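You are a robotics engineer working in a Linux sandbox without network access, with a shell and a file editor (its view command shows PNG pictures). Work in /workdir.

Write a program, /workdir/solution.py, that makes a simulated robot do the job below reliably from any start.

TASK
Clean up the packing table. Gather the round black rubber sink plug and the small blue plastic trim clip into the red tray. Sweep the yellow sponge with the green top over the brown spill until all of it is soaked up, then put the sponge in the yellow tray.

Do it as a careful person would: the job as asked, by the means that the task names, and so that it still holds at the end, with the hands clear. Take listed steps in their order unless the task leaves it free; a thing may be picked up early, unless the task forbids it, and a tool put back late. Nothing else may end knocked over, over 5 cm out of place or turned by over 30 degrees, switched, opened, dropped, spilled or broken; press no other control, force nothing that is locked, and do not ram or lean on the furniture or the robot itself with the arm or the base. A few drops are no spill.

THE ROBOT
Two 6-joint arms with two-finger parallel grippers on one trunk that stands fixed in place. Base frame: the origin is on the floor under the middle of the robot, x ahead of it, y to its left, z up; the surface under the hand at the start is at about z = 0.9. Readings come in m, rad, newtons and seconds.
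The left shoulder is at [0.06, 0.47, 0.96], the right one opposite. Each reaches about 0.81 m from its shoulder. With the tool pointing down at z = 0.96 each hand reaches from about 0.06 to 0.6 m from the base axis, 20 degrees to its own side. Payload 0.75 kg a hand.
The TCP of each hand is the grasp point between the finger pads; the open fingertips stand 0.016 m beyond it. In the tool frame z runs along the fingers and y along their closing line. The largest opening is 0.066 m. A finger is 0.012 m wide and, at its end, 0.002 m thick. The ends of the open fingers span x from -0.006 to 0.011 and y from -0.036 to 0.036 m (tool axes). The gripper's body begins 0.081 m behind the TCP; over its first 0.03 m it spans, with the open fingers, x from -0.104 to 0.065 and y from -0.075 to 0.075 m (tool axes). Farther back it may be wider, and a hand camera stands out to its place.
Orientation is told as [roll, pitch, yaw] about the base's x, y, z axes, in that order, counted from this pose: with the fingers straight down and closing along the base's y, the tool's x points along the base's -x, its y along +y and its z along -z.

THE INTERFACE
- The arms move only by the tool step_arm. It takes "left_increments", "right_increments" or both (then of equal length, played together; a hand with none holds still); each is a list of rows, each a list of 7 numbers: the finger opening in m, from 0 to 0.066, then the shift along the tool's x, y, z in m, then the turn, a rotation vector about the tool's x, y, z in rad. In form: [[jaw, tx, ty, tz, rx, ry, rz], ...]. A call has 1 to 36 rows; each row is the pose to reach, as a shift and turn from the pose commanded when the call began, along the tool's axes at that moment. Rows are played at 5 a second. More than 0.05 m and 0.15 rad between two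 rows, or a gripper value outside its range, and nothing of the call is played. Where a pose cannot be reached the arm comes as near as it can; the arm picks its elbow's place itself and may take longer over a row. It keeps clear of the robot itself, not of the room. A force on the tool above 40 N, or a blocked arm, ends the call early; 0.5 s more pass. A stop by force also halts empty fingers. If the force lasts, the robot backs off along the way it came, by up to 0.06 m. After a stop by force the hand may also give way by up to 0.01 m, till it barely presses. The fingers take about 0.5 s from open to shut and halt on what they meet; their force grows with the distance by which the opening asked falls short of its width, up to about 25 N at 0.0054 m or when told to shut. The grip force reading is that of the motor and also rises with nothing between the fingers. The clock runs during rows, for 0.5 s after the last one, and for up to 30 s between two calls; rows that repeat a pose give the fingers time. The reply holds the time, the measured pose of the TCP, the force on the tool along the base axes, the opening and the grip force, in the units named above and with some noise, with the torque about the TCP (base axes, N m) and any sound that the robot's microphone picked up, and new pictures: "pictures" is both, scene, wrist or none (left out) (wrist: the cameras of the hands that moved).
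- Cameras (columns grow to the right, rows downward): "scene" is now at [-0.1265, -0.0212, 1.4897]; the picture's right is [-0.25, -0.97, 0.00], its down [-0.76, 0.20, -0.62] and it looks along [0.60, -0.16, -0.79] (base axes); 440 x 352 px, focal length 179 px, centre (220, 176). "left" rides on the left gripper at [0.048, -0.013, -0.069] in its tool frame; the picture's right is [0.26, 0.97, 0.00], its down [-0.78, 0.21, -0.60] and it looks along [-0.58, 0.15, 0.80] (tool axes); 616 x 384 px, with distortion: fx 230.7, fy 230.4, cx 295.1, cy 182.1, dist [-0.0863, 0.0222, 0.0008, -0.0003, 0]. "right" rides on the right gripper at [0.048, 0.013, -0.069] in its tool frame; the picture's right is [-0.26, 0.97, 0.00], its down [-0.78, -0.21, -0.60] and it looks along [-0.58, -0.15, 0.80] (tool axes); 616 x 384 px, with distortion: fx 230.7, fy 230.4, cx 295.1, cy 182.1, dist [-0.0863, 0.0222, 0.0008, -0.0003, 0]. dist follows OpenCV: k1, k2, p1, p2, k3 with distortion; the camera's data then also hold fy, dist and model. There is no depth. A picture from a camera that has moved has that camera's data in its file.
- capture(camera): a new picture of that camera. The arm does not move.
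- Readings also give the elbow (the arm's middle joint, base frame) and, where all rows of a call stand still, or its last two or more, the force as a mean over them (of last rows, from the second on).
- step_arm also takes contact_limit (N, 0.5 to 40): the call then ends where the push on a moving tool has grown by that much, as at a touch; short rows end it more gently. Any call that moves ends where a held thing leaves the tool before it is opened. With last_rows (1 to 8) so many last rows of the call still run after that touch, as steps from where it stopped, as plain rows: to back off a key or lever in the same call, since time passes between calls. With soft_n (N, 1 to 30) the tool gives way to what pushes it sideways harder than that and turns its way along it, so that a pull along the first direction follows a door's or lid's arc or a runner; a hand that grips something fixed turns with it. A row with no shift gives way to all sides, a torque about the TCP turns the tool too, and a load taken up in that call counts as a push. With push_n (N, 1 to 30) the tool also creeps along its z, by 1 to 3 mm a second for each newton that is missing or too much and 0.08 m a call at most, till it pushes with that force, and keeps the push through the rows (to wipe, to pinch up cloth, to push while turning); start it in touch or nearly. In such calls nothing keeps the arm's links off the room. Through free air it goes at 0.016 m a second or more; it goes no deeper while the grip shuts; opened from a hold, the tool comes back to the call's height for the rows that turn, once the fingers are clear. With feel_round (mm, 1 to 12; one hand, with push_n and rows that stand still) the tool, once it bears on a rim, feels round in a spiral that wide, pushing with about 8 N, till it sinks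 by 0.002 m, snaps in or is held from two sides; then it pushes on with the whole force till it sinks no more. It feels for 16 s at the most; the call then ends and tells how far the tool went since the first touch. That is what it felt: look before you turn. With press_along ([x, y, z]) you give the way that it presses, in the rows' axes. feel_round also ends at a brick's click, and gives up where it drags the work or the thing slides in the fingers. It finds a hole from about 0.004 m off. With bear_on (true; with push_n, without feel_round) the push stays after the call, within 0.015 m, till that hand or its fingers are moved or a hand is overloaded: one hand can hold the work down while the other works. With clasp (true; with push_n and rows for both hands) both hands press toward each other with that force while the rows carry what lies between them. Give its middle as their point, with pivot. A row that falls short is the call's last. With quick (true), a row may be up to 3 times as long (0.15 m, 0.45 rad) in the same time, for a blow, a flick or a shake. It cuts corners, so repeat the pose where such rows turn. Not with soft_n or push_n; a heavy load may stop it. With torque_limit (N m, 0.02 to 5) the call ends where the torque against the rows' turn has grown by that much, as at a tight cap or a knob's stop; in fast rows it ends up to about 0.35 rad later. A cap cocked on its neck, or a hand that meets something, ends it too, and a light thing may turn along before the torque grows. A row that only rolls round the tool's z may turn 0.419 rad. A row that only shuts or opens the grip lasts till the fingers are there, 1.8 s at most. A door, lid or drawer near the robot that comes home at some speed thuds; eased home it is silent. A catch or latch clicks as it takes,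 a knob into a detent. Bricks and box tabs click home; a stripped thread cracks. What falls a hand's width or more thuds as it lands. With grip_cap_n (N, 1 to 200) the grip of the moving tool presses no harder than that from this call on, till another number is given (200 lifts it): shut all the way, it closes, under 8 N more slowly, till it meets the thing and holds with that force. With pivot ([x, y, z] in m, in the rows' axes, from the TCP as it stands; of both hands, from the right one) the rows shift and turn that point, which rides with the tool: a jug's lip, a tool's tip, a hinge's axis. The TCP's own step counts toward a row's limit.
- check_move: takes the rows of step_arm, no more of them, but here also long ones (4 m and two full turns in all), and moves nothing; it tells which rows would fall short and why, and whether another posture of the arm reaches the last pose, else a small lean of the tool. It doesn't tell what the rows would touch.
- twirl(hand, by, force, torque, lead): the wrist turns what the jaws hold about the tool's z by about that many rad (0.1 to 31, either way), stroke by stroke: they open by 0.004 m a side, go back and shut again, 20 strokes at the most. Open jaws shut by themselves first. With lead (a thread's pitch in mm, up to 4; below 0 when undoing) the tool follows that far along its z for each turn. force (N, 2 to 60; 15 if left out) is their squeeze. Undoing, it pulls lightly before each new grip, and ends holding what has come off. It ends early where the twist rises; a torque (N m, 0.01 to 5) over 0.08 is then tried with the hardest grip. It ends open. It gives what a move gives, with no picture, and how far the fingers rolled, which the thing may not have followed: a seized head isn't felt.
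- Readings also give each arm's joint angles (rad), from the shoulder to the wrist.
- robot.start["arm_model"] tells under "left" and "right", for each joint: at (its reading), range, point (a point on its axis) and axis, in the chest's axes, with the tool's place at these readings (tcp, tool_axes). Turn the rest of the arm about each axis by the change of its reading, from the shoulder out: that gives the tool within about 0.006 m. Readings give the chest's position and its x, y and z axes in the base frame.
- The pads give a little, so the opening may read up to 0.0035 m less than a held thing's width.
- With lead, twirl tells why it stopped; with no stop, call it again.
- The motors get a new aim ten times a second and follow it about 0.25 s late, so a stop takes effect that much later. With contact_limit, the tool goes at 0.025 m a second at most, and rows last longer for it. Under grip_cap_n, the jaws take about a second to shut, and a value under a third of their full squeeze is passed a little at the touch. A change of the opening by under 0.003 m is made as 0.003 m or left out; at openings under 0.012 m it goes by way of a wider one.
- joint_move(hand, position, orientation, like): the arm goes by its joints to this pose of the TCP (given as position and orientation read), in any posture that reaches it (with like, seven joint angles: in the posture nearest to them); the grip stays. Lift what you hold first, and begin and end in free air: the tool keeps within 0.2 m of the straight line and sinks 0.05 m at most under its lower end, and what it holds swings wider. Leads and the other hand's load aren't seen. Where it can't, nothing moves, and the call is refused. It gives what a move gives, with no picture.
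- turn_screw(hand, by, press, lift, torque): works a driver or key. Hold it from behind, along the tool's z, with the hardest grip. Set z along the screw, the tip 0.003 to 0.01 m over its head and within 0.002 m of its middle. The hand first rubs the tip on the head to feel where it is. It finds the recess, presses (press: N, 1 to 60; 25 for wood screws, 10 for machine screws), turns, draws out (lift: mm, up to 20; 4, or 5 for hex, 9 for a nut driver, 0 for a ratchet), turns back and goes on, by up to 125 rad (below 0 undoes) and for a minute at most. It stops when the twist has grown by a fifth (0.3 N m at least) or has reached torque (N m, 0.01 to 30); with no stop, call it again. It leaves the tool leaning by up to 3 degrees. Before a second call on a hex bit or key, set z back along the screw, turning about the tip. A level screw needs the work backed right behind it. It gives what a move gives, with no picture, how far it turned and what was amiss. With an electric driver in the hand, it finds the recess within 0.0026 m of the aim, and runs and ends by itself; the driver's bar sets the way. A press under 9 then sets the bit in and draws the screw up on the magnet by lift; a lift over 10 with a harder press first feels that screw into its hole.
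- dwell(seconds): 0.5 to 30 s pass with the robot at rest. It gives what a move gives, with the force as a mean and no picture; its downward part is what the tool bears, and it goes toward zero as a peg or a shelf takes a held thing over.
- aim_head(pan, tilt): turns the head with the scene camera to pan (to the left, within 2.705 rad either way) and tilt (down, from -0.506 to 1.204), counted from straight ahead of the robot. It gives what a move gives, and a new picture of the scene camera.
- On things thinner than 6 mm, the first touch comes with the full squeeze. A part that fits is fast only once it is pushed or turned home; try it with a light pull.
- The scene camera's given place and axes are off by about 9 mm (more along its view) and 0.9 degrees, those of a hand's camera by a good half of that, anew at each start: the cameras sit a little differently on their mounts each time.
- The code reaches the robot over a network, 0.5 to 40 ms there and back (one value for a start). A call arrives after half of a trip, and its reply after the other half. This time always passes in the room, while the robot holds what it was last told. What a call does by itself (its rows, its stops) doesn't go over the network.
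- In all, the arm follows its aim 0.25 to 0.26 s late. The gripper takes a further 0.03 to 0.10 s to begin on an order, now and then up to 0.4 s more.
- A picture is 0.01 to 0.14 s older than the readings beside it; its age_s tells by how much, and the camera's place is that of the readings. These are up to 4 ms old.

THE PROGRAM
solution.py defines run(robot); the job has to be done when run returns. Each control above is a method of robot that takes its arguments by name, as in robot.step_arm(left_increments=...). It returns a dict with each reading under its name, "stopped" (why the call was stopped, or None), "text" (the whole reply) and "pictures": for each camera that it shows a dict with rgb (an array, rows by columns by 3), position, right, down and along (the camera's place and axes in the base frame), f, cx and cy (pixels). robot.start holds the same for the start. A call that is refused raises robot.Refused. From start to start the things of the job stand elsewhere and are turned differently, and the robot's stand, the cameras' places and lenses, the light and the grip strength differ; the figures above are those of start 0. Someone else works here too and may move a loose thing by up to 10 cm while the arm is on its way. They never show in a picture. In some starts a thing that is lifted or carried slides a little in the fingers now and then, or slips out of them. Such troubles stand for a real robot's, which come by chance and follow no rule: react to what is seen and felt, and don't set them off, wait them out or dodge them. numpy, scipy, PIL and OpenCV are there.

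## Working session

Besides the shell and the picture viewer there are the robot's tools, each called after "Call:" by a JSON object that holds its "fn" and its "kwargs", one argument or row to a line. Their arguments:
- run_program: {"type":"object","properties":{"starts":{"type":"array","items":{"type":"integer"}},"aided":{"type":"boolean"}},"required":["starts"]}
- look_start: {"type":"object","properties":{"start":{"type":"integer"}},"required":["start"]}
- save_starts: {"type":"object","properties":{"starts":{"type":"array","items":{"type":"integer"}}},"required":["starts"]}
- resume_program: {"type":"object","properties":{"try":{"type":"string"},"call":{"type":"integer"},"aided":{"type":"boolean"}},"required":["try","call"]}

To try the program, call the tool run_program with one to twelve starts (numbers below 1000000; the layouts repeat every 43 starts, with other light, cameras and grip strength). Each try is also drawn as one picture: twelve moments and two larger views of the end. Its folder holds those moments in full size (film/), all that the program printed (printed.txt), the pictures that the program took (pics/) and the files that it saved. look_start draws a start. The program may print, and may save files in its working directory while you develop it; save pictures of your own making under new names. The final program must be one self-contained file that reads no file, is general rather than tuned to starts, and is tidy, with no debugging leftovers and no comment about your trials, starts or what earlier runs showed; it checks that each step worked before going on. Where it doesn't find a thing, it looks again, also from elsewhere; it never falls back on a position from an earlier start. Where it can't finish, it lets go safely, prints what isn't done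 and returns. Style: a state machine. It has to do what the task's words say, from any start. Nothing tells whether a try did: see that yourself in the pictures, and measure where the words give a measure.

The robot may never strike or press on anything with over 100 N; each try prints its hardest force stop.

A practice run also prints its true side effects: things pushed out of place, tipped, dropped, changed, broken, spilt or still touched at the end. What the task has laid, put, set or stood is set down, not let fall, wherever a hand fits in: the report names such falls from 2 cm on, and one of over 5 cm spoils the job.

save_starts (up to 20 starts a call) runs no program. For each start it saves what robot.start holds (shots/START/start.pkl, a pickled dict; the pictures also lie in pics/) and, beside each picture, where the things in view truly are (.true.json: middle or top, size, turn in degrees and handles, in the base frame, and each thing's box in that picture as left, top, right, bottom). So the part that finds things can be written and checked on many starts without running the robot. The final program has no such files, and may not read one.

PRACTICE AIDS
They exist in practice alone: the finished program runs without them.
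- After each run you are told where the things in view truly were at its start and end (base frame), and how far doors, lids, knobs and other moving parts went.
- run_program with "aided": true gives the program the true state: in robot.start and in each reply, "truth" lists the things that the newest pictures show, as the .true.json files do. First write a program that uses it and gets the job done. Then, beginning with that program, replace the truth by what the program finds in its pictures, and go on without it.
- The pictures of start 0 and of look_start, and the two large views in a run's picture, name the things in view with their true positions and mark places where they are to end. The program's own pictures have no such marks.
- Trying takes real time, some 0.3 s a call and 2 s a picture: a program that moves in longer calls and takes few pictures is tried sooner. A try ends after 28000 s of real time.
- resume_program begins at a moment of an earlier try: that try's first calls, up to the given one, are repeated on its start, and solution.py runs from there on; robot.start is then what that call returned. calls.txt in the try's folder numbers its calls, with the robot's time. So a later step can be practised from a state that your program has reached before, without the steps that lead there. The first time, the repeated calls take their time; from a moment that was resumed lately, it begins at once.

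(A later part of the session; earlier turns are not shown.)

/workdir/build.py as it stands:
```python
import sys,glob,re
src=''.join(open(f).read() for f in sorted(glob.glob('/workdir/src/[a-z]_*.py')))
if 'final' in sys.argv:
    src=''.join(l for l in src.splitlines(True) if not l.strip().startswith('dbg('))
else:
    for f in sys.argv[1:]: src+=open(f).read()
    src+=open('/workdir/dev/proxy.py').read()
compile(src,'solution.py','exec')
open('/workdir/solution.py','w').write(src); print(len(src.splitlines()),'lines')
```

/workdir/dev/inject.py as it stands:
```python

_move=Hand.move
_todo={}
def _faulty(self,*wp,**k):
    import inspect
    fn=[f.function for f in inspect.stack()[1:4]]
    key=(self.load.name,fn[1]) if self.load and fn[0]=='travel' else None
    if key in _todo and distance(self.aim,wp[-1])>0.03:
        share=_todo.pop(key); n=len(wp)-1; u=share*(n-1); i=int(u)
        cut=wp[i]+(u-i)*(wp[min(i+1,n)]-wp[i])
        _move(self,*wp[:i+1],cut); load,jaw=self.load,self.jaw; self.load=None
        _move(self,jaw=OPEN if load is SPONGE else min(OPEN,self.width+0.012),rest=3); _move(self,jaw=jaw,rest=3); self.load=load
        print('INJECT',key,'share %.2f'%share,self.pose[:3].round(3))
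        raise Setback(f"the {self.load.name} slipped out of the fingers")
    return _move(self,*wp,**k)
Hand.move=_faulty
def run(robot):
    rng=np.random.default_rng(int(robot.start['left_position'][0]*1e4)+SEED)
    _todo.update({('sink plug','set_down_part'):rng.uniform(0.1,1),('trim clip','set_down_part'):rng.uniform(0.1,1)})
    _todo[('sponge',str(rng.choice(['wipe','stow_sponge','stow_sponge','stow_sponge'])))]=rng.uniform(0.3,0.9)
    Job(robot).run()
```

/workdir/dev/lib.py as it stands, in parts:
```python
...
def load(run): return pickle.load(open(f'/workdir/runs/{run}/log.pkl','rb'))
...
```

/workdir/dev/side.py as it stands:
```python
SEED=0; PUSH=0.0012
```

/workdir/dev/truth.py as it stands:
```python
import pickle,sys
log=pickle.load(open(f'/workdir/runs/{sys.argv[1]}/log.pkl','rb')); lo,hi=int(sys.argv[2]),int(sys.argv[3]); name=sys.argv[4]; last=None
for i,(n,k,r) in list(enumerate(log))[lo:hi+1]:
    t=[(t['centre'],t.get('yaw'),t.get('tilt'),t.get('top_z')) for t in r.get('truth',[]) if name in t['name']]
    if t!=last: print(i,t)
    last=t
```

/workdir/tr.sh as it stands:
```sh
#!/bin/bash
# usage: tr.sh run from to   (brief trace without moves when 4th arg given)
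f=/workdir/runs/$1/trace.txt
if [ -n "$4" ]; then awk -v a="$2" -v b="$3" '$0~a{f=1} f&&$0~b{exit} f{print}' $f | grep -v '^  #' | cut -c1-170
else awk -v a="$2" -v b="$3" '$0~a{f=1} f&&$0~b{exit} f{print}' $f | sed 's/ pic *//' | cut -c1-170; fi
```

View /workdir/tmp/a.png

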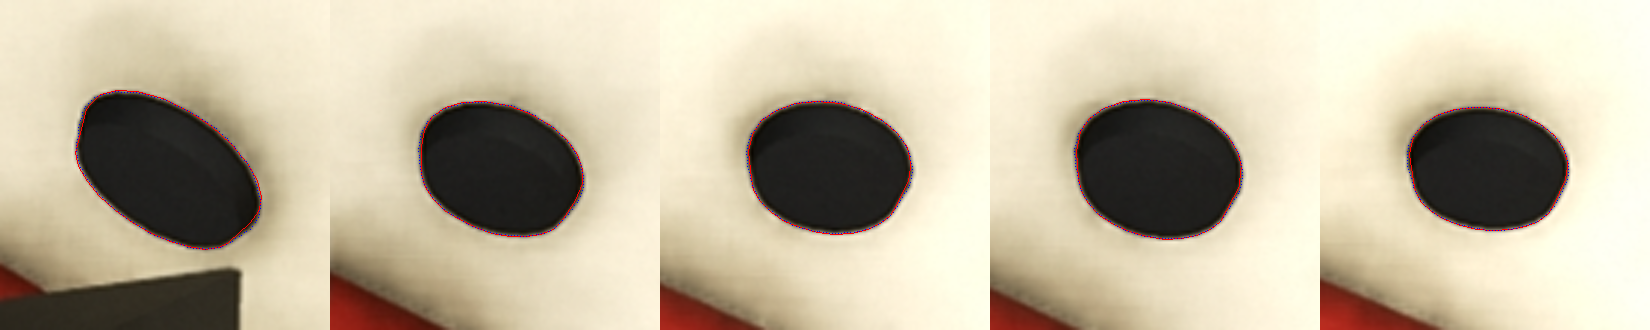

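```bash
cd /workdir; echo "SEED=0" > dev/side.py; python3 build.py dev/side.py dev/inject.py; cat dev/sum.py
```

```text
1346 lines
import sys,pickle,glob,numpy as np,re
for d in sorted(glob.glob(f'/workdir/runs/{sys.argv[1]}_start*'),key=lambda d:int(d.split('start')[-1])):
    t=open(d+'/trace.txt').read().splitlines()
    st=[l.split()[1] for l in t if l.startswith('STATE')]
    ab={'SURVEY':'','FIND_PART':'f','PICK_PART':'p','SET_DOWN_PART':'d','FIND_TRAY':'Y','MAP_SPILL':'M','FIND_SPONGE':'F','FREE_SPONGE':'U','PICK_SPONGE':'P','WIPE':'W','CHECK_SPILL':'C','STOW_SPONGE':'S','LEAVE_SPONGE':'L','UNHOOK_SPONGE':'H','LEVEL_SPONGE':'T','WITHDRAW':'.'}
    F=max([np.linalg.norm(eval(m[1])) for l in t for m in [re.search(r'F=(\[.*?\])',l)] if m])
    g=lambda key,k=None:[l.split(key)[1].split()[0] for l in t if l.strip().startswith(key)]
    low=[re.findall(r'-?\d*\.\d*',l)[2] for l in t if 'lowered' in l]
    print(d.split('/')[-1],''.join(ab.get(s,s) for s in st),'Fmax %.0f'%F,'low',[round(float(x)*1000) for x in low],'slides',len(g('slide')),'ahead',[round(float(x)*1000) for x in g('ahead')],'rem',g('remains'),'intray',[re.search(r'in tray (\[.*?\])',l)[1] for l in t if 'sponge top' in l],'tilt',[l.split('tilt ')[1] for l in t if l.startswith('    lie')],'watch',[[round(float(x)) for x in re.findall(r'-?\d+\.\d*',l)[:2]] for l in t if 'watched' in l])
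```

Call:
{"fn": "run_program", "kwargs": {
  "starts": [43,44,48,49,50,51],
  "aided": true
}}

```text
start 43: the program ran to its end; ended at 388 s after 229 calls; force stops 0; side effects: none; picture: runs/037_start43/film.png
truly, at the start (base frame, m): parts tray middle [0.317, 0.02, 0.92], turned 177.0 degrees; sink plug middle [0.507, 0.098, 0.91], turned 132.0 degrees; sponge middle [0.404, -0.312, 0.916]; parts tray middle [0.637, -0.13, 0.915], turned -99.0 degrees; brake pad box middle [0.38, -0.45, 0.937], turned -86.0 degrees
truly, at the end (base frame, m): parts tray middle [0.317, 0.02, 0.92], turned 177.0 degrees; sink plug middle [0.324, 0.021, 0.915], turned -135.0 degrees; sponge middle [0.64, -0.135, 0.92]; parts tray middle [0.638, -0.131, 0.915], turned -99.0 degrees; brake pad box middle [0.38, -0.45, 0.937], turned -86.0 degrees; fuel filter box middle [0.38, -0.63, 0.97], turned -98.0 degrees
truly, parts that move: top packing table drawer slides from 0 (shut) to 336 (open) mm: 0 at the start, 0 to 0 on the way, 0 at the end; scanner clear key slides from 0 (shut) to 4 (open) mm: -0 at the start, -0 to -0 on the way, -0 at the end; second packing table drawer slides from 0 (shut) to 336 (open) mm: 0 at the start, 0 to 0 on the way, 0 at the end
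INJECT ('sink plug', 'set_down_part') share 0.83 [0.336 0.061 0.988]
SET_DOWN_PART: the sink plug slipped out of the fingers
INJECT ('trim clip', 'set_down_part') share 0.34 [0.426 0.181 0.99 ]
SET_DOWN_PART: the trim clip slipped out of the fingers
SET_DOWN_PART: the trim clip slipped out of the fingers
INJECT ('sponge', 'stow_sponge') share 0.42 [ 0.48  -0.231  1.011]
STOW_SPONGE: the sponge slipped out of the fingers
The job is done.

start 44: the program ran to its end; ended at 429 s after 258 calls; force stops 0; side effects: none; picture: runs/037_start44/film.png
truly, at the start (base frame, m): trim clip middle [0.465, 0.32, 0.909], turned -179.0 degrees; parts tray middle [0.539, 0.078, 0.92], turned 39.0 degrees; sink plug middle [0.496, 0.253, 0.91], turned -90.0 degrees; sponge middle [0.421, -0.244, 0.916]; parts tray middle [0.622, -0.154, 0.915], turned -99.0 degrees; brake pad box middle [0.43, -0.4, 0.937], turned -86.0 degrees
truly, at the end (base frame, m): trim clip middle [0.529, 0.089, 0.912], turned 114.0 degrees; parts tray middle [0.542, 0.074, 0.92], turned 38.0 degrees; sink plug middle [0.567, 0.069, 0.915], turned -123.0 degrees; sponge middle [0.62, -0.15, 0.92]; parts tray middle [0.625, -0.153, 0.915], turned -97.0 degrees; fuel filter box middle [0.43, -0.58, 0.97], turned -98.0 degrees; brake pad box middle [0.43, -0.4, 0.937], turned -86.0 degrees; parts tray middle [0.42, -0.8, 0.93], turned -90.0 degrees
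truly, parts that move: top packing table drawer slides from 0 (shut) to 336 (open) mm: 0 at the start, 0 to 0 on the way, 0 at the end; second packing table drawer slides from 0 (shut) to 336 (open) mm: 0 at the start, 0 to 0 on the way, 0 at the end; scanner clear key slides from 0 (shut) to 4 (open) mm: -0 at the start, -0 to -0 on the way, -0 at the end
INJECT ('sink plug', 'set_down_part') share 0.76 [0.492 0.143 0.998]
SET_DOWN_PART: the sink plug slipped out of the fingers
SET_DOWN_PART: the sink plug met something above the tray's floor
INJECT ('trim clip', 'set_down_part') share 0.88 [0.487 0.135 1.013]
SET_DOWN_PART: the trim clip slipped out of the fingers
INJECT ('sponge', 'stow_sponge') share 0.45 [ 0.5   -0.206  1.013]
STOW_SPONGE: the sponge slipped out of the fingers
The job is done.

start 48: the program ran to its end; ended at 494 s after 234 calls; force stops 0; side effects: wash sponge tipped; picture: runs/037_start48/film.png
truly, at the start (base frame, m): trim clip middle [0.381, 0.169, 0.909], turned -91.0 degrees; parts tray middle [0.427, 0.074, 0.92], turned -103.0 degrees; sink plug middle [0.463, 0.301, 0.91], turned -143.0 degrees; sponge middle [0.302, -0.181, 0.916]; parts tray middle [0.505, -0.204, 0.915], turned -43.0 degrees; brake pad box middle [0.38, -0.4, 0.937], turned -86.0 degrees
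truly, at the end (base frame, m): trim clip middle [0.401, 0.068, 0.912], turned -176.0 degrees; parts tray middle [0.429, 0.076, 0.92], turned -104.0 degrees; sink plug middle [0.44, 0.055, 0.914], turned -177.0 degrees; sponge middle [0.355, -0.188, 0.947]; parts tray middle [0.506, -0.204, 0.915], turned -44.0 degrees; fuel filter box middle [0.38, -0.58, 0.97], turned -98.0 degrees; brake pad box middle [0.38, -0.4, 0.937], turned -86.0 degrees; parts tray middle [0.37, -0.8, 0.93], turned -90.0 degrees
truly, parts that move: top packing table drawer slides from 0 (shut) to 336 (open) mm: 0 at the start, 0 to 0 on the way, 0 at the end; scanner clear key slides from 0 (shut) to 4 (open) mm: -0 at the start, -0 to -0 on the way, -0 at the end; second packing table drawer slides from 0 (shut) to 336 (open) mm: 0 at the start, 0 to 0 on the way, 0 at the end
INJECT ('sink plug', 'set_down_part') share 0.24 [0.447 0.251 1.001]
SET_DOWN_PART: the sink plug slipped out of the fingers
INJECT ('trim clip', 'set_down_part') share 0.19 [0.384 0.156 1.007]
SET_DOWN_PART: the trim clip slipped out of the fingers
INJECT ('sponge', 'stow_sponge') share 0.36 [ 0.414 -0.233  1.011]
STOW_SPONGE: the sponge slipped out of the fingers
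FIND_SPONGE: the sponge is nowhere to be seen
FIND_SPONGE: the sponge is nowhere to be seen
FIND_SPONGE: the sponge is nowhere to be seen
FIND_SPONGE: the sponge is nowhere to be seen
FIND_SPONGE: the sponge is nowhere to be seen
FIND_SPONGE: the sponge is nowhere to be seen
FIND_SPONGE: the sponge is nowhere to be seen
Not done: putting away the sponge

start 49: the program ran to its end; ended at 328 s after 188 calls; force stops 0; side effects: none; picture: runs/037_start49/film.png
truly, at the start (base frame, m): trim clip middle [0.384, 0.262, 0.909], turned 12.0 degrees; parts tray middle [0.349, 0.16, 0.92], turned 175.0 degrees; sink plug middle [0.578, 0.256, 0.91], turned -68.0 degrees; sponge middle [0.388, -0.161, 0.916]; parts tray middle [0.596, -0.08, 0.915], turned -93.0 degrees; brake pad box middle [0.38, -0.35, 0.937], turned -86.0 degrees
truly, at the end (base frame, m): trim clip middle [0.322, 0.202, 0.913], turned 3.0 degrees; parts tray middle [0.35, 0.162, 0.92], turned 175.0 degrees; sink plug middle [0.366, 0.143, 0.914], turned -100.0 degrees; sponge middle [0.594, -0.079, 0.92]; parts tray middle [0.596, -0.08, 0.915], turned -93.0 degrees; fuel filter box middle [0.38, -0.53, 0.97], turned -98.0 degrees; brake pad box middle [0.38, -0.35, 0.937], turned -86.0 degrees; parts tray middle [0.37, -0.75, 0.93], turned -90.0 degrees
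truly, parts that move: top packing table drawer slides from 0 (shut) to 336 (open) mm: 0 at the start, 0 to 0 on the way, 0 at the end; scanner clear key slides from 0 (shut) to 4 (open) mm: -0 at the start, -0 to -0 on the way, -0 at the end; second packing table drawer slides from 0 (shut) to 336 (open) mm: 0 at the start, 0 to 0 on the way, 0 at the end
INJECT ('sink plug', 'set_down_part') share 0.28 [0.508 0.237 0.996]
SET_DOWN_PART: the sink plug slipped out of the fingers
INJECT ('trim clip', 'set_down_part') share 0.79 [0.339 0.206 1.003]
SET_DOWN_PART: the trim clip slipped out of the fingers
INJECT ('sponge', 'stow_sponge') share 0.63 [ 0.506 -0.13   1.014]
STOW_SPONGE: the sponge slipped out of the fingers
The job is done.

start 50: the program ran to its end; ended at 322 s after 182 calls; force stops 0; side effects: none; picture: runs/037_start50/film.png
truly, at the start (base frame, m): trim clip middle [0.378, 0.203, 0.909], turned 28.0 degrees; parts tray middle [0.472, 0.055, 0.92], turned 0.0 degrees; sink plug middle [0.526, 0.167, 0.91], turned -20.0 degrees; sponge middle [0.349, -0.264, 0.916]; parts tray middle [0.597, -0.155, 0.915], turned 10.0 degrees; brake pad box middle [0.38, -0.45, 0.937], turned -86.0 degrees
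truly, at the end (base frame, m): trim clip middle [0.503, 0.047, 0.913], turned -32.0 degrees; parts tray middle [0.471, 0.052, 0.92], turned 0.0 degrees; sink plug middle [0.454, 0.063, 0.915], turned 6.0 degrees; sponge middle [0.596, -0.156, 0.92]; parts tray middle [0.597, -0.155, 0.915], turned 10.0 degrees; brake pad box middle [0.38, -0.45, 0.937], turned -86.0 degrees; fuel filter box middle [0.38, -0.63, 0.97], turned -98.0 degrees
truly, parts that move: top packing table drawer slides from 0 (shut) to 336 (open) mm: 0 at the start, 0 to 0 on the way, 0 at the end; second packing table drawer slides from 0 (shut) to 336 (open) mm: 0 at the start, 0 to 0 on the way, 0 at the end
INJECT ('sink plug', 'set_down_part') share 0.82 [0.456 0.102 0.995]
SET_DOWN_PART: the sink plug slipped out of the fingers
PICK_PART: the trim clip is not where it was
INJECT ('trim clip', 'set_down_part') share 0.77 [0.419 0.13  1.012]
SET_DOWN_PART: the trim clip slipped out of the fingers
INJECT ('sponge', 'stow_sponge') share 0.47 [ 0.471 -0.231  1.01 ]
STOW_SPONGE: the sponge slipped out of the fingers
The job is done.

start 51: the program ran to its end; ended at 384 s after 230 calls; force stops 0; side effects: none; picture: runs/037_start51/film.png
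truly, at the start (base frame, m): trim clip middle [0.497, 0.209, 0.909], turned 7.0 degrees; parts tray middle [0.476, 0.081, 0.92], turned -38.0 degrees; sink plug middle [0.665, 0.185, 0.91], turned 162.0 degrees; sponge middle [0.413, -0.248, 0.916]; parts tray middle [0.596, -0.099, 0.915], turned -81.0 degrees; brake pad box middle [0.43, -0.4, 0.937], turned -86.0 degrees
truly, at the end (base frame, m): trim clip middle [0.5, 0.06, 0.912], turned 37.0 degrees; parts tray middle [0.477, 0.08, 0.92], turned -38.0 degrees; sink plug middle [0.459, 0.093, 0.914], turned -168.0 degrees; sponge middle [0.599, -0.101, 0.92]; parts tray middle [0.6, -0.097, 0.915], turned -80.0 degrees; fuel filter box middle [0.43, -0.58, 0.97], turned -98.0 degrees; brake pad box middle [0.43, -0.4, 0.937], turned -86.0 degrees; parts tray middle [0.42, -0.8, 0.93], turned -90.0 degrees
truly, parts that move: top packing table drawer slides from 0 (shut) to 336 (open) mm: 0 at the start, 0 to 0 on the way, 0 at the end; second packing table drawer slides from 0 (shut) to 336 (open) mm: 0 at the start, 0 to 0 on the way, 0 at the end; scanner clear key slides from 0 (shut) to 4 (open) mm: -0 at the start, -0 to -0 on the way, -0 at the end
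INJECT ('sink plug', 'set_down_part') share 0.36 [0.58  0.153 0.991]
SET_DOWN_PART: the sink plug slipped out of the fingers
INJECT ('trim clip', 'set_down_part') share 0.34 [0.483 0.174 0.998]
SET_DOWN_PART: the trim clip slipped out of the fingers
INJECT ('sponge', 'stow_sponge') share 0.65 [ 0.527 -0.156  1.011]
STOW_SPONGE: the sponge slipped out of the fingers
The job is done.
```

```bash
cd /workdir; grep -n 'STATE\|SETBACK\|in tray' runs/037_start43/trace.txt | sed -n '1,32p' | cut -c1-110 | tr '\n' ';'; echo; python3 dev/truth.py 037_start43 0 120 clip | cut -c1-70; echo; grep -B12 -A3 'met something' runs/037_start44/trace.txt | cut -c1-140
```

```text
3:STATE SURVEY;10:STATE FIND_PART;16:    in tray sink plug [];21:STATE PICK_PART;40:STATE SET_DOWN_PART;44:SETBACK the sink plug slipped out of the fingers;48:STATE FIND_PART;52:    in tray sink plug [(array([0.3342, 0.0148, 0.    ]), 0.83)];53:STATE FIND_PART;57:    in tray trim clip [];62:STATE PICK_PART;81:STATE SET_DOWN_PART;85:SETBACK the trim clip slipped out of the fingers;89:STATE FIND_PART;93:    in tray trim clip [];100:STATE PICK_PART;119:STATE SET_DOWN_PART;126:SETBACK the trim clip slipped out of the fingers;130:STATE FIND_PART;134:    in tray trim clip [(array([0.2878, 0.0462, 4.7124]), 0.78)];135:STATE FIND_TRAY;147:STATE MAP_SPILL;160:STATE FIND_SPONGE;168:STATE FREE_SPONGE;202:STATE FIND_SPONGE;210:STATE FREE_SPONGE;239:STATE FIND_SPONGE;247:STATE PICK_SPONGE;302:STATE WIPE;322:STATE CHECK_SPILL;328:STATE STOW_SPONGE;337:SETBACK the sponge slipped out of the fingers;
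0 []
1 [([0.487, 0.243, 0.909], -3.0, 0, None)]
35 [([0.487, 0.24, 0.909], 4.0, 0, None)]
36 [([0.486, 0.244, 0.909], 5.0, 1, None)]
37 [([0.424, 0.18, 0.98], -14.0, 4, None)]
38 [([0.427, 0.18, 0.909], -12.0, 0, None)]
55 [([0.427, 0.182, 0.909], -14.0, 1, None)]
57 [([0.299, 0.059, 0.99], -62.0, 2, None)]
58 [([0.292, 0.029, 0.986], -7.0, 2, None)]
59 [([0.286, 0.045, 0.913], -84.0, 0, None)]
66 []
72 [([0.286, 0.045, 0.913], -84.0, 0, None)]
73 []
105 [([0.286, 0.045, 0.913], -84.0, 0, None)]
106 []

  #38 l t=68.3 n=11 p=[0.4869, 0.1155, 1.0135] o=[-0.061, -0.323, -0.674] F=[-17.08, 12.77, -5.65] w=0.0436 ff=11.0 pic   
    fit red tray [0.5428 0.0711 0.6937] err [1.1 1.8] -0.004 match 0.49 misfit 0.40 shown 0.63 belied 0.01
    see red tray  [0.5428 0.0711 0.6937] twist [ 2.9 -1.  -0. ] rise -0.0052
    choose: slack 0.0350 room -0.0035 cost -0.0116
  #39 l t=71.7 n=12 p=[0.5703, 0.0646, 1.0124] o=[-0.082, -0.78, -0.032] F=[-18.6, 20.3, -5.2] w=0.0436 ff=11.0 pic   
  #40 l t=72.8 n=3 p=[0.5727, 0.0626, 0.9872] o=[-0.077, -0.789, -0.035] F=[3.6, -2.5, 5.8] w=0.0436 ff=10.8 pic   
  #41 l t=73.9 n=3 p=[0.5705, 0.0626, 0.9738] o=[-0.073, -0.785, -0.038] F=[4.66, -4.09, 5.55] w=0.0436 ff=10.7 pic   
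  #42 l t=75.1 n=3 p=[0.5693, 0.0625, 0.9647] o=[-0.073, -0.787, -0.036] F=[3.71, -3.29, 5.51] w=0.0436 ff=11.1 pic   
  #43 l t=76.2 n=3 p=[0.5698, 0.0615, 0.9603] o=[-0.082, -0.796, -0.031] F=[3.47, -3.43, 8.01] w=0.0433 ff=11.3 pic   
  #44 l t=77.3 n=3 p=[0.5708, 0.061, 0.9598] o=[-0.087, -0.801, -0.033] F=[5.52, -7.13, 11.72] w=0.0433 ff=10.3 pic   
  #45 l t=78.3 n=2 p=[0.5707, 0.061, 0.9599] o=[-0.086, -0.801, -0.035] F=[-6.0, 6.1, 6.5] w=0.0433 ff=10.7 pic   
    lowered, off [ 0.0005 -0.0019  0.0289  0.0028  0.0156 -0.0119]
SETBACK the sink plug met something above the tray's floor
  #46 l t=79.4 n=3 p=[0.5678, 0.0637, 0.9723] o=[-0.047, -0.766, -0.065] F=[-15.3, 15.1, -5.0] w=0.0433 ff=10.7 pic   
STATE SET_DOWN_PART
  #47 l t=82.5 n=13 p=[0.4845, 0.1199, 1.0605] o=[-0.059, -0.319, -0.668] F=[0.57, -1.54, -8.27] w=0.0433 ff=10.6 pic   
```

```bash
cd /workdir; grep -A22 'SETBACK the sponge slipped' runs/037_start48/trace.txt | cut -c1-140; python3 - <<'EOF'
import pickle
log=pickle.load(open('/workdir/runs/037_start48/log.pkl','rb'))
print([t for t in log[-1][2]['truth'] if 'sponge' in t['name']])
print([i for i,l in enumerate(log) if l[2].get('pictures')][-75:-55])
EOF
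```

```text
SETBACK the sponge slipped out of the fingers
  #155 r t=278.8 n=3 p=[0.4141, -0.233, 1.0105] o=[-0.005, -0.22, 0.647] F=[-5.49, -2.63, -0.55] w=0.053 ff=0.2 pic   
  #156 r t=280.0 n=2 p=[0.4146, -0.2332, 1.0105] o=[-0.007, -0.22, 0.658] F=[-3.36, -1.47, 0.91] w=0.066 ff=0.0 pic   
STATE FIND_SPONGE
  #157 r t=281.9 n=7 p=[0.3132, -0.228, 1.075] o=[-0.013, 0.011, 0.768] F=[0.83, -0.36, -8.17] w=0.066 ff=0.0 pic   
    fit sponge [ 0.4019 -0.2517  0.8311] err [-16.7  14.2] -0.0023 match 0.87 misfit 0.13 shown 0.84 belied 0.00
    lie [ 0.4002 -0.2537  0.943 ] [-0.2426 -0.2843] tilt 21.9
STATE LEVEL_SPONGE
  #158 r t=284.6 n=9 p=[0.4008, -0.2529, 1.0004] o=[-0.005, -0.03, 0.578] F=[1.1, 1.4, 5.9] w=0.0205 ff=0.0 pic   
  #159 r t=285.7 n=3 p=[0.4002, -0.2546, 0.9698] o=[-0.014, -0.017, 0.562] F=[1.9, 0.2, 6.7] w=0.0205 ff=0.1 pic   
  #160 r t=289.0 n=14 p=[0.3752, -0.2794, 0.9369] o=[-0.004, -0.026, 0.576] F=[11.4, 10.0, 8.7] w=0.0195 ff=0.1 pic   
  #161 r t=291.1 n=8 p=[0.3724, -0.2843, 0.9853] o=[-0.002, 0.007, 0.571] F=[1.4, -0.4, -9.1] w=0.0201 ff=0.4 pic   
  #162 r t=292.1 n=1 p=[0.3722, -0.2853, 0.9865] o=[-0.005, 0.011, 0.571] F=[-0.45, -0.45, -9.11] w=0.066 ff=0.0 pic   
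STATE FIND_SPONGE
  #163 r t=293.8 n=6 p=[0.361, -0.2921, 1.0748] o=[-0.005, 0.005, 0.546] F=[0.18, 1.19, -7.89] w=0.066 ff=0.0 pic   
  #164 l t=297.0 n=13 p=[0.2236, 0.4703, 1.1171] o=[-0.019, 0.0, -0.501] F=[9.92, -0.64, 7.18] w=0.066 ff=0.1 pic   
  #165 r t=299.8 n=11 p=[0.2217, -0.4724, 1.1386] o=[0.002, -0.026, 0.506] F=[8.15, 0.6, 7.02] w=0.066 ff=0.1 pic   
  #166 aim_head {'pan': 0.0, 'tilt': 0.8}
  #167 r t=304.4 n=15 p=[0.3629, -0.2128, 1.0871] o=[-0.009, -0.019, 0.707] F=[-10.79, -10.14, -9.4] w=0.066 ff=0.2 pic   
    fit sponge [ 0.3559 -0.1696  3.3179] err [21.2 33.3] -0.0045 match 0.21 misfit 0.16 shown 0.22 belied 0.78
    fit sponge [ 0.3713 -0.1789  3.6082] err [ 0.9 -0.6] 0.0073 match 0.21 misfit 0.59 shown 0.16 belied 0.83
  #168 r t=307.0 n=9 p=[0.3032, -0.2508, 1.095] o=[-0.007, -0.01, 0.002] F=[11.78, 9.32, 7.46] w=0.066 ff=0.0 pic   
  #169 r t=309.4 n=9 p=[0.429, -0.2203, 1.1018] o=[0.005, -0.024, 0.0] F=[-15.64, -9.78, -10.92] w=0.066 ff=0.1 pic   
[{'name': 'sponge', 'centre': [0.355, -0.188, 0.947], 'corners': [[0.32, -0.191, 0.981], [0.337, -0.218, 0.913], [0.39, -0.185, 0.915], [0.374, -0.158, 0.98]], 'top_z': 0.995}]
[117, 118, 119, 120, 121, 122, 123, 128, 148, 149, 151, 157, 163, 166, 167, 168, 169, 170, 171, 172]
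```

```bash
cd /workdir; python3 dev/truth.py 037_start48 156 168 sponge | cut -c1-70; ./tr.sh 037_start43 '#52 l' 'SETBACK' | cut -c1-200; for r in 029 030 031 037; do for d in runs/${r}_*; do echo -n "$(basename $d | sed 's/_start/_/') "; awk '/^STATE/{s=$2} s=="SET_DOWN_PART"&&/choose/{printf "%s ", $5; w=1} w&&/^  #/{match($0,/o=\[[^]]*\]/); split(substr($0,RSTART+3,RLENGTH-4),a,","); printf "(%s) ", a[2]; w=0}' $d/trace.txt; echo -n "; "; done; done
```

```text
156 [([0.404, -0.236, 0.933], None, None, 0.966)]
160 [([0.387, -0.257, 0.939], None, None, 0.987)]
161 [([0.378, -0.254, 0.973], None, None, 1.023)]
162 [([0.372, -0.196, 0.948], None, None, 0.996)]
163 [([0.355, -0.188, 0.947], None, None, 0.995)]
  #52 l t=102.4 n=3 p=[0.4302, 0.1822, 0.9186] o=[0.011, 0.009, -0.204] F=[2.5, -2.37, 5.9] w=0.0408 ff=0.1
  #53 l t=103.5 n=3 p=[0.4309, 0.1817, 0.9165] o=[0.011, 0.007, -0.202] F=[6.11, -5.17, 14.17] w=0.0411 ff=0.7
  #54 l t=104.5 n=2 p=[0.4309, 0.1818, 0.9165] o=[0.011, 0.007, -0.202] F=[0.3, -1.1, 7.5] w=0.0408 ff=0.8
    lowered, off [ 0.0011 -0.0001  0.0024  0.0049  0.003  -0.0081]
  #55 l t=107.0 n=3 p=[0.4314, 0.1839, 0.9163] o=[0.014, 0.009, -0.203] F=[1.47, -0.15, 7.3] w=0.0192 ff=12.4{'grip_cap_n': 15}  
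  #56 l t=108.0 n=2 p=[0.4309, 0.1844, 0.9164] o=[0.016, 0.011, -0.203] F=[-5.6, 3.8, -1.3] w=0.0195 ff=4.6{'grip_cap_n': 4}  
STATE SET_DOWN_PART
  #57 l t=111.6 n=15 p=[0.3029, 0.0593, 0.9982] o=[0.018, 0.04, -1.035] F=[-9.6, 16.71, -6.71] w=0.0195 ff=3.8
    fit red tray [0.3195 0.0222 3.0804] err [1.8 0.8] -0.0008 match 0.42 misfit 0.44 shown 0.53 belied 0.08
    see red tray  [0.3195 0.0222 3.0804] twist [ 0.6  0.4 -0. ] rise 0.0011
    choose: slack 0.0350 room 0.0067 cost -0.0141
  #58 l t=115.5 n=12 p=[0.297, 0.0332, 0.9941] o=[0.007, -0.012, -0.067] F=[2.1, -3.0, 6.1] w=0.0195 ff=4.2
  #59 l t=117.1 n=2 p=[0.2958, 0.0307, 0.9669] o=[-0.007, -0.009, -0.056] F=[3.0, -6.2, 3.0] w=0.0 ff=26.4stopped in row 2 (left hand): the held thing left the tool; the 
029_0 0.0045 ( 0.059) 0.0061 ( -0.051) ; 029_12 0.0045 ( -0.269) 0.0058 ( -0.033) ; 029_14 0.0038 ( -0.401) 0.0033 ( -0.248) ; 029_15 0.0014 ( -0.522) 0.0053 ( -0.417) ; 029_16 0.0034 ( 0.033) 0.0052 ( -0.147) ; 029_17 0.0045 ( -0.14) 0.0059 ( -0.019) ; 030_14 0.0041 ( -0.391) 0.0048 ( -0.321) ; 030_18 0.0045 ( -0.181) 0.0063 ( -0.068) ; 030_19 0.0045 ( -0.003) 0.0069 ( -0.021) ; 030_2 0.0052 ( -0.423) 0.0048 ( -0.302) ; 030_3 0.0045 ( -0.184) 0.0061 ( -0.019) ; 030_4 -0.0019 ( -0.874) -0.0058 ( -0.726) ; 030_5 0.0053 ( -0.372) 0.0060 ( -0.112) ; 030_9 0.0004 ( -0.646) 0.0055 ( -0.41) ; 031_43 0.0061 ( -0.115) ; 031_44 0.0079 ( -0.602) ; 031_45 0.0021 ( -0.56) ; 031_46 0.0055 ( -0.017) ; 031_47 -0.0039 ( -0.937) -0.0039 ( -0.908) -0.0064 ( -0.815) ; 031_48 0.0052 ( -0.363) 0.0050 ( -0.026) ; 037_43 0.0067 ( -0.012) ; 037_44 -0.0035 ( -0.78) -0.0006 ( -0.66) 0.0052 ( -0.471) ; 037_48 0.0054 ( -0.395) 0.0062 ( -0.023) ; 037_49 0.0052 ( -0.359) ; 037_50 0.0059 ( -0.472) ; 037_51 0.0045 ( -0.171) 0.0072 ( -0.408) ; 
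```

```bash
cd /workdir && wc -l src/*.py && cat src/a_geometry.py && cat build.py
```

```text
  159 src/a_geometry.py
  258 src/b_seeing.py
  246 src/c_arm.py
  178 src/d_planning.py
  456 src/e_job.py
 1297 total
"""Clean up the packing table.

A state machine gathers the sink plug and the trim clip into the red tray, wipes up the spill with the sponge
and lays the sponge in the yellow tray. Things are found by fitting their outlines to the pictures.

A pose is [x, y, z, yaw, lean, roll] of the TCP; a place is [x, y, yaw] of a thing on the table.
"""
import itertools
import math
import re
from collections import Counter
from dataclasses import dataclass
from enum import Enum, auto

import cv2
import numpy as np
from scipy.ndimage import map_coordinates
from scipy.optimize import least_squares
from scipy.spatial.transform import Rotation

TABLE = 0.9
OPEN = 0.066
PUSHING = 0.035
TIP = 0.016
WALL = 0.003
SAG = 0.03
STAIN_GRID = 0.002
GRIP_HEIGHT = 0.012
GREEN_FROM = 0.026
SPONGE_SQUEEZE = 0.046
LEAST_SLACK, AMPLE_SLACK = 0.008, 0.035
CALIBRATIONS = 5
COARSE = (0.04, 0.04, 0.005)
FINE = (0.015, 0.015, 0.003)
UP = np.array([0.0, 0.0, 1.0])
DOWN = np.diag([-1.0, 1.0, -1.0])
X, Y, Z, YAW, LEAN, ROLL = range(6)


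# ---------------------------------------------------------------- geometry

def rot(vector):
    return cv2.Rodrigues(np.asarray(vector, float))[0]


def wrap(angle, period=2 * math.pi):
    return (angle + period / 2) % period - period / 2


def heading(angle):
    return np.array([math.cos(angle), math.sin(angle)])


def distance(a, b):
    return math.hypot(a[X] - b[X], a[Y] - b[Y])


def in_frame(points, place):
    """The points' x and y along and across a place."""
    return (np.asarray(points)[..., :2] - place[:2]) @ rot(UP * place[2])[:2, :2]


def tool_axes(pose):
    angles = np.asarray(pose)[..., [ROLL, LEAN, YAW]] * [1, -1, 1]
    return Rotation.from_euler("xyz", angles).as_matrix() @ DOWN


def pointing(xy, height, yaw, lean=0.0, back=0.0):
    """The pose that puts the fingertips so high over xy, drawn back along the fingers by `back`."""
    tips = np.array([xy[X], xy[Y], TABLE + height])
    return np.r_[tips - (TIP + back) * np.r_[heading(yaw) * math.sin(lean), -math.cos(lean)], yaw, lean, 0.0]


def shifted(pose, up=0.0, ahead=0.0, left=0.0):
    step = ahead * heading(pose[YAW]) + left * heading(pose[YAW] + math.pi / 2)
    return pose + [*step, up, 0, 0, 0]


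def drawn_back(pose, back):
    return pose - np.r_[back * tool_axes(pose)[:, Z], 0, 0, 0]


def hull(points):
    return points[cv2.convexHull(points.astype(np.float32), returnPoints=False)[:, 0]]


def outside(points, polygon):
    """How far each point lies outside a convex polygon; negative inside."""
    edge = np.roll(polygon, -1, 0) - polygon
    normal = np.c_[edge[:, 1], -edge[:, 0]] / (np.linalg.norm(edge, axis=1)[:, None] + 1e-12)
    return (points @ normal.T - (polygon * normal).sum(1)).max(1)


def overlap(a, b):
    a, b = (1000 * a).astype(np.float32), (1000 * b).astype(np.float32)
    common = cv2.intersectConvexConvex(a, b)[0]
    return common / max(cv2.contourArea(a) + cv2.contourArea(b) - common, 1e-6)


def centroid(polygon):
    m = cv2.moments((1000 * polygon).astype(np.float32))
    return np.array([m["m10"], m["m01"]]) / (1000 * m["m00"]) if m["m00"] else polygon.mean(0)


# ---------------------------------------------------------------- the things

def slab(length, width, radius, heights):
    arc = np.linspace(0, math.pi / 2, 5)
    corner = np.c_[length / 2 - radius * (1 - np.cos(arc)), width / 2 - radius * (1 - np.sin(arc))]
    ring = np.vstack([corner * signs for signs in ((1, 1), (-1, 1), (-1, -1), (1, -1))])
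    return np.vstack([np.c_[ring, np.full(len(ring), z)] for z in heights])


def rings(*sections):
    arc = np.linspace(0, 2 * math.pi, 24, endpoint=False)
    return np.vstack([np.c_[r * np.cos(arc), r * np.sin(arc), np.full(24, z)] for r, z in sections])


def toppled(points, angle, shift):
    return points @ rot([0, angle, 0]).T + shift


@dataclass(frozen=True, eq=False)
class Thing:
    """A thing's convex parts that show its colour, the turn after which it looks the same, and its shape when upset."""
    name: str
    colour: str
    parts: tuple
    period: float
    upset: "Thing" = None

    @property
    def size(self):
        """Half the length, half the width and the height."""
        return np.abs(np.vstack(self.parts)).max(0)

    def placed(self, place):
        return [part @ rot(UP * place[2]).T + [place[X], place[Y], TABLE] for part in self.parts]

    def gap(self, points, place, hollow=False):
        """How far points are from the thing, or from its walls where they are to go inside it."""
        aside = (np.abs(in_frame(points, place)) - self.size[:2]).max(-1)
        return np.maximum(-aside - WALL if hollow else aside, points[..., Z] - TABLE - self.size[Z])

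    def holds(self, place, other):
        return bool((np.abs(in_frame(other, place)) < self.size[:2] - WALL).all())


DISC = rings((0.021, 0.0), (0.0235, 0.009), (0.0235, 0.011))
HEAD_AND_STEM = rings((0.0097, 0.0), (0.0097, 0.002)), rings((0.004, 0.002), (0.0043, 0.0175), (0.001, 0.021))
UPSET_PLUG = Thing("sink plug", "dark", (toppled(DISC, 2.57, [-0.004, 0, 0.0215]),), 2 * math.pi)
UPSET_CLIP = Thing("trim clip", "blue", HEAD_AND_STEM, 0.0)
PLUG = Thing("sink plug", "dark", (DISC,), 0.0, UPSET_PLUG)
CLIP = Thing("trim clip", "blue", tuple(toppled(p, 1.91, [-0.0085, 0, 0.0098]) for p in HEAD_AND_STEM), 2 * math.pi, UPSET_CLIP)
SPONGE = Thing("sponge", "green", (slab(0.095, 0.065, 0.008, (GREEN_FROM, 0.032)),), math.pi)
RED_TRAY = Thing("red tray", "red", (slab(0.11, 0.11, 0.004, (0.0, 0.04)),), math.pi / 2)
YELLOW_TRAY = Thing("yellow tray", "yellow", (slab(0.12, 0.12, 0.004, (0.0, 0.03)),), math.pi / 2)
CARTON = Thing("brake pad box", "red", (slab(0.16, 0.09, 0.001, (0.0, 0.075)),), math.pi)
CARTON_END = Thing("end of the brake pad box", "red", (slab(0.002, 0.09, 0.0005, (0.0, 0.075)),), math.pi)
import sys,glob,re
src=''.join(open(f).read() for f in sorted(glob.glob('/workdir/src/[a-z]_*.py')))
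if 'final' in sys.argv:
    src=''.join(l for l in src.splitlines(True) if not l.strip().startswith('dbg('))
else:
    for f in sys.argv[1:]: src+=open(f).read()
    src+=open('/workdir/dev/proxy.py').read()
compile(src,'solution.py','exec')
open('/workdir/solution.py','w').write(src); print(len(src.splitlines()),'lines')
```

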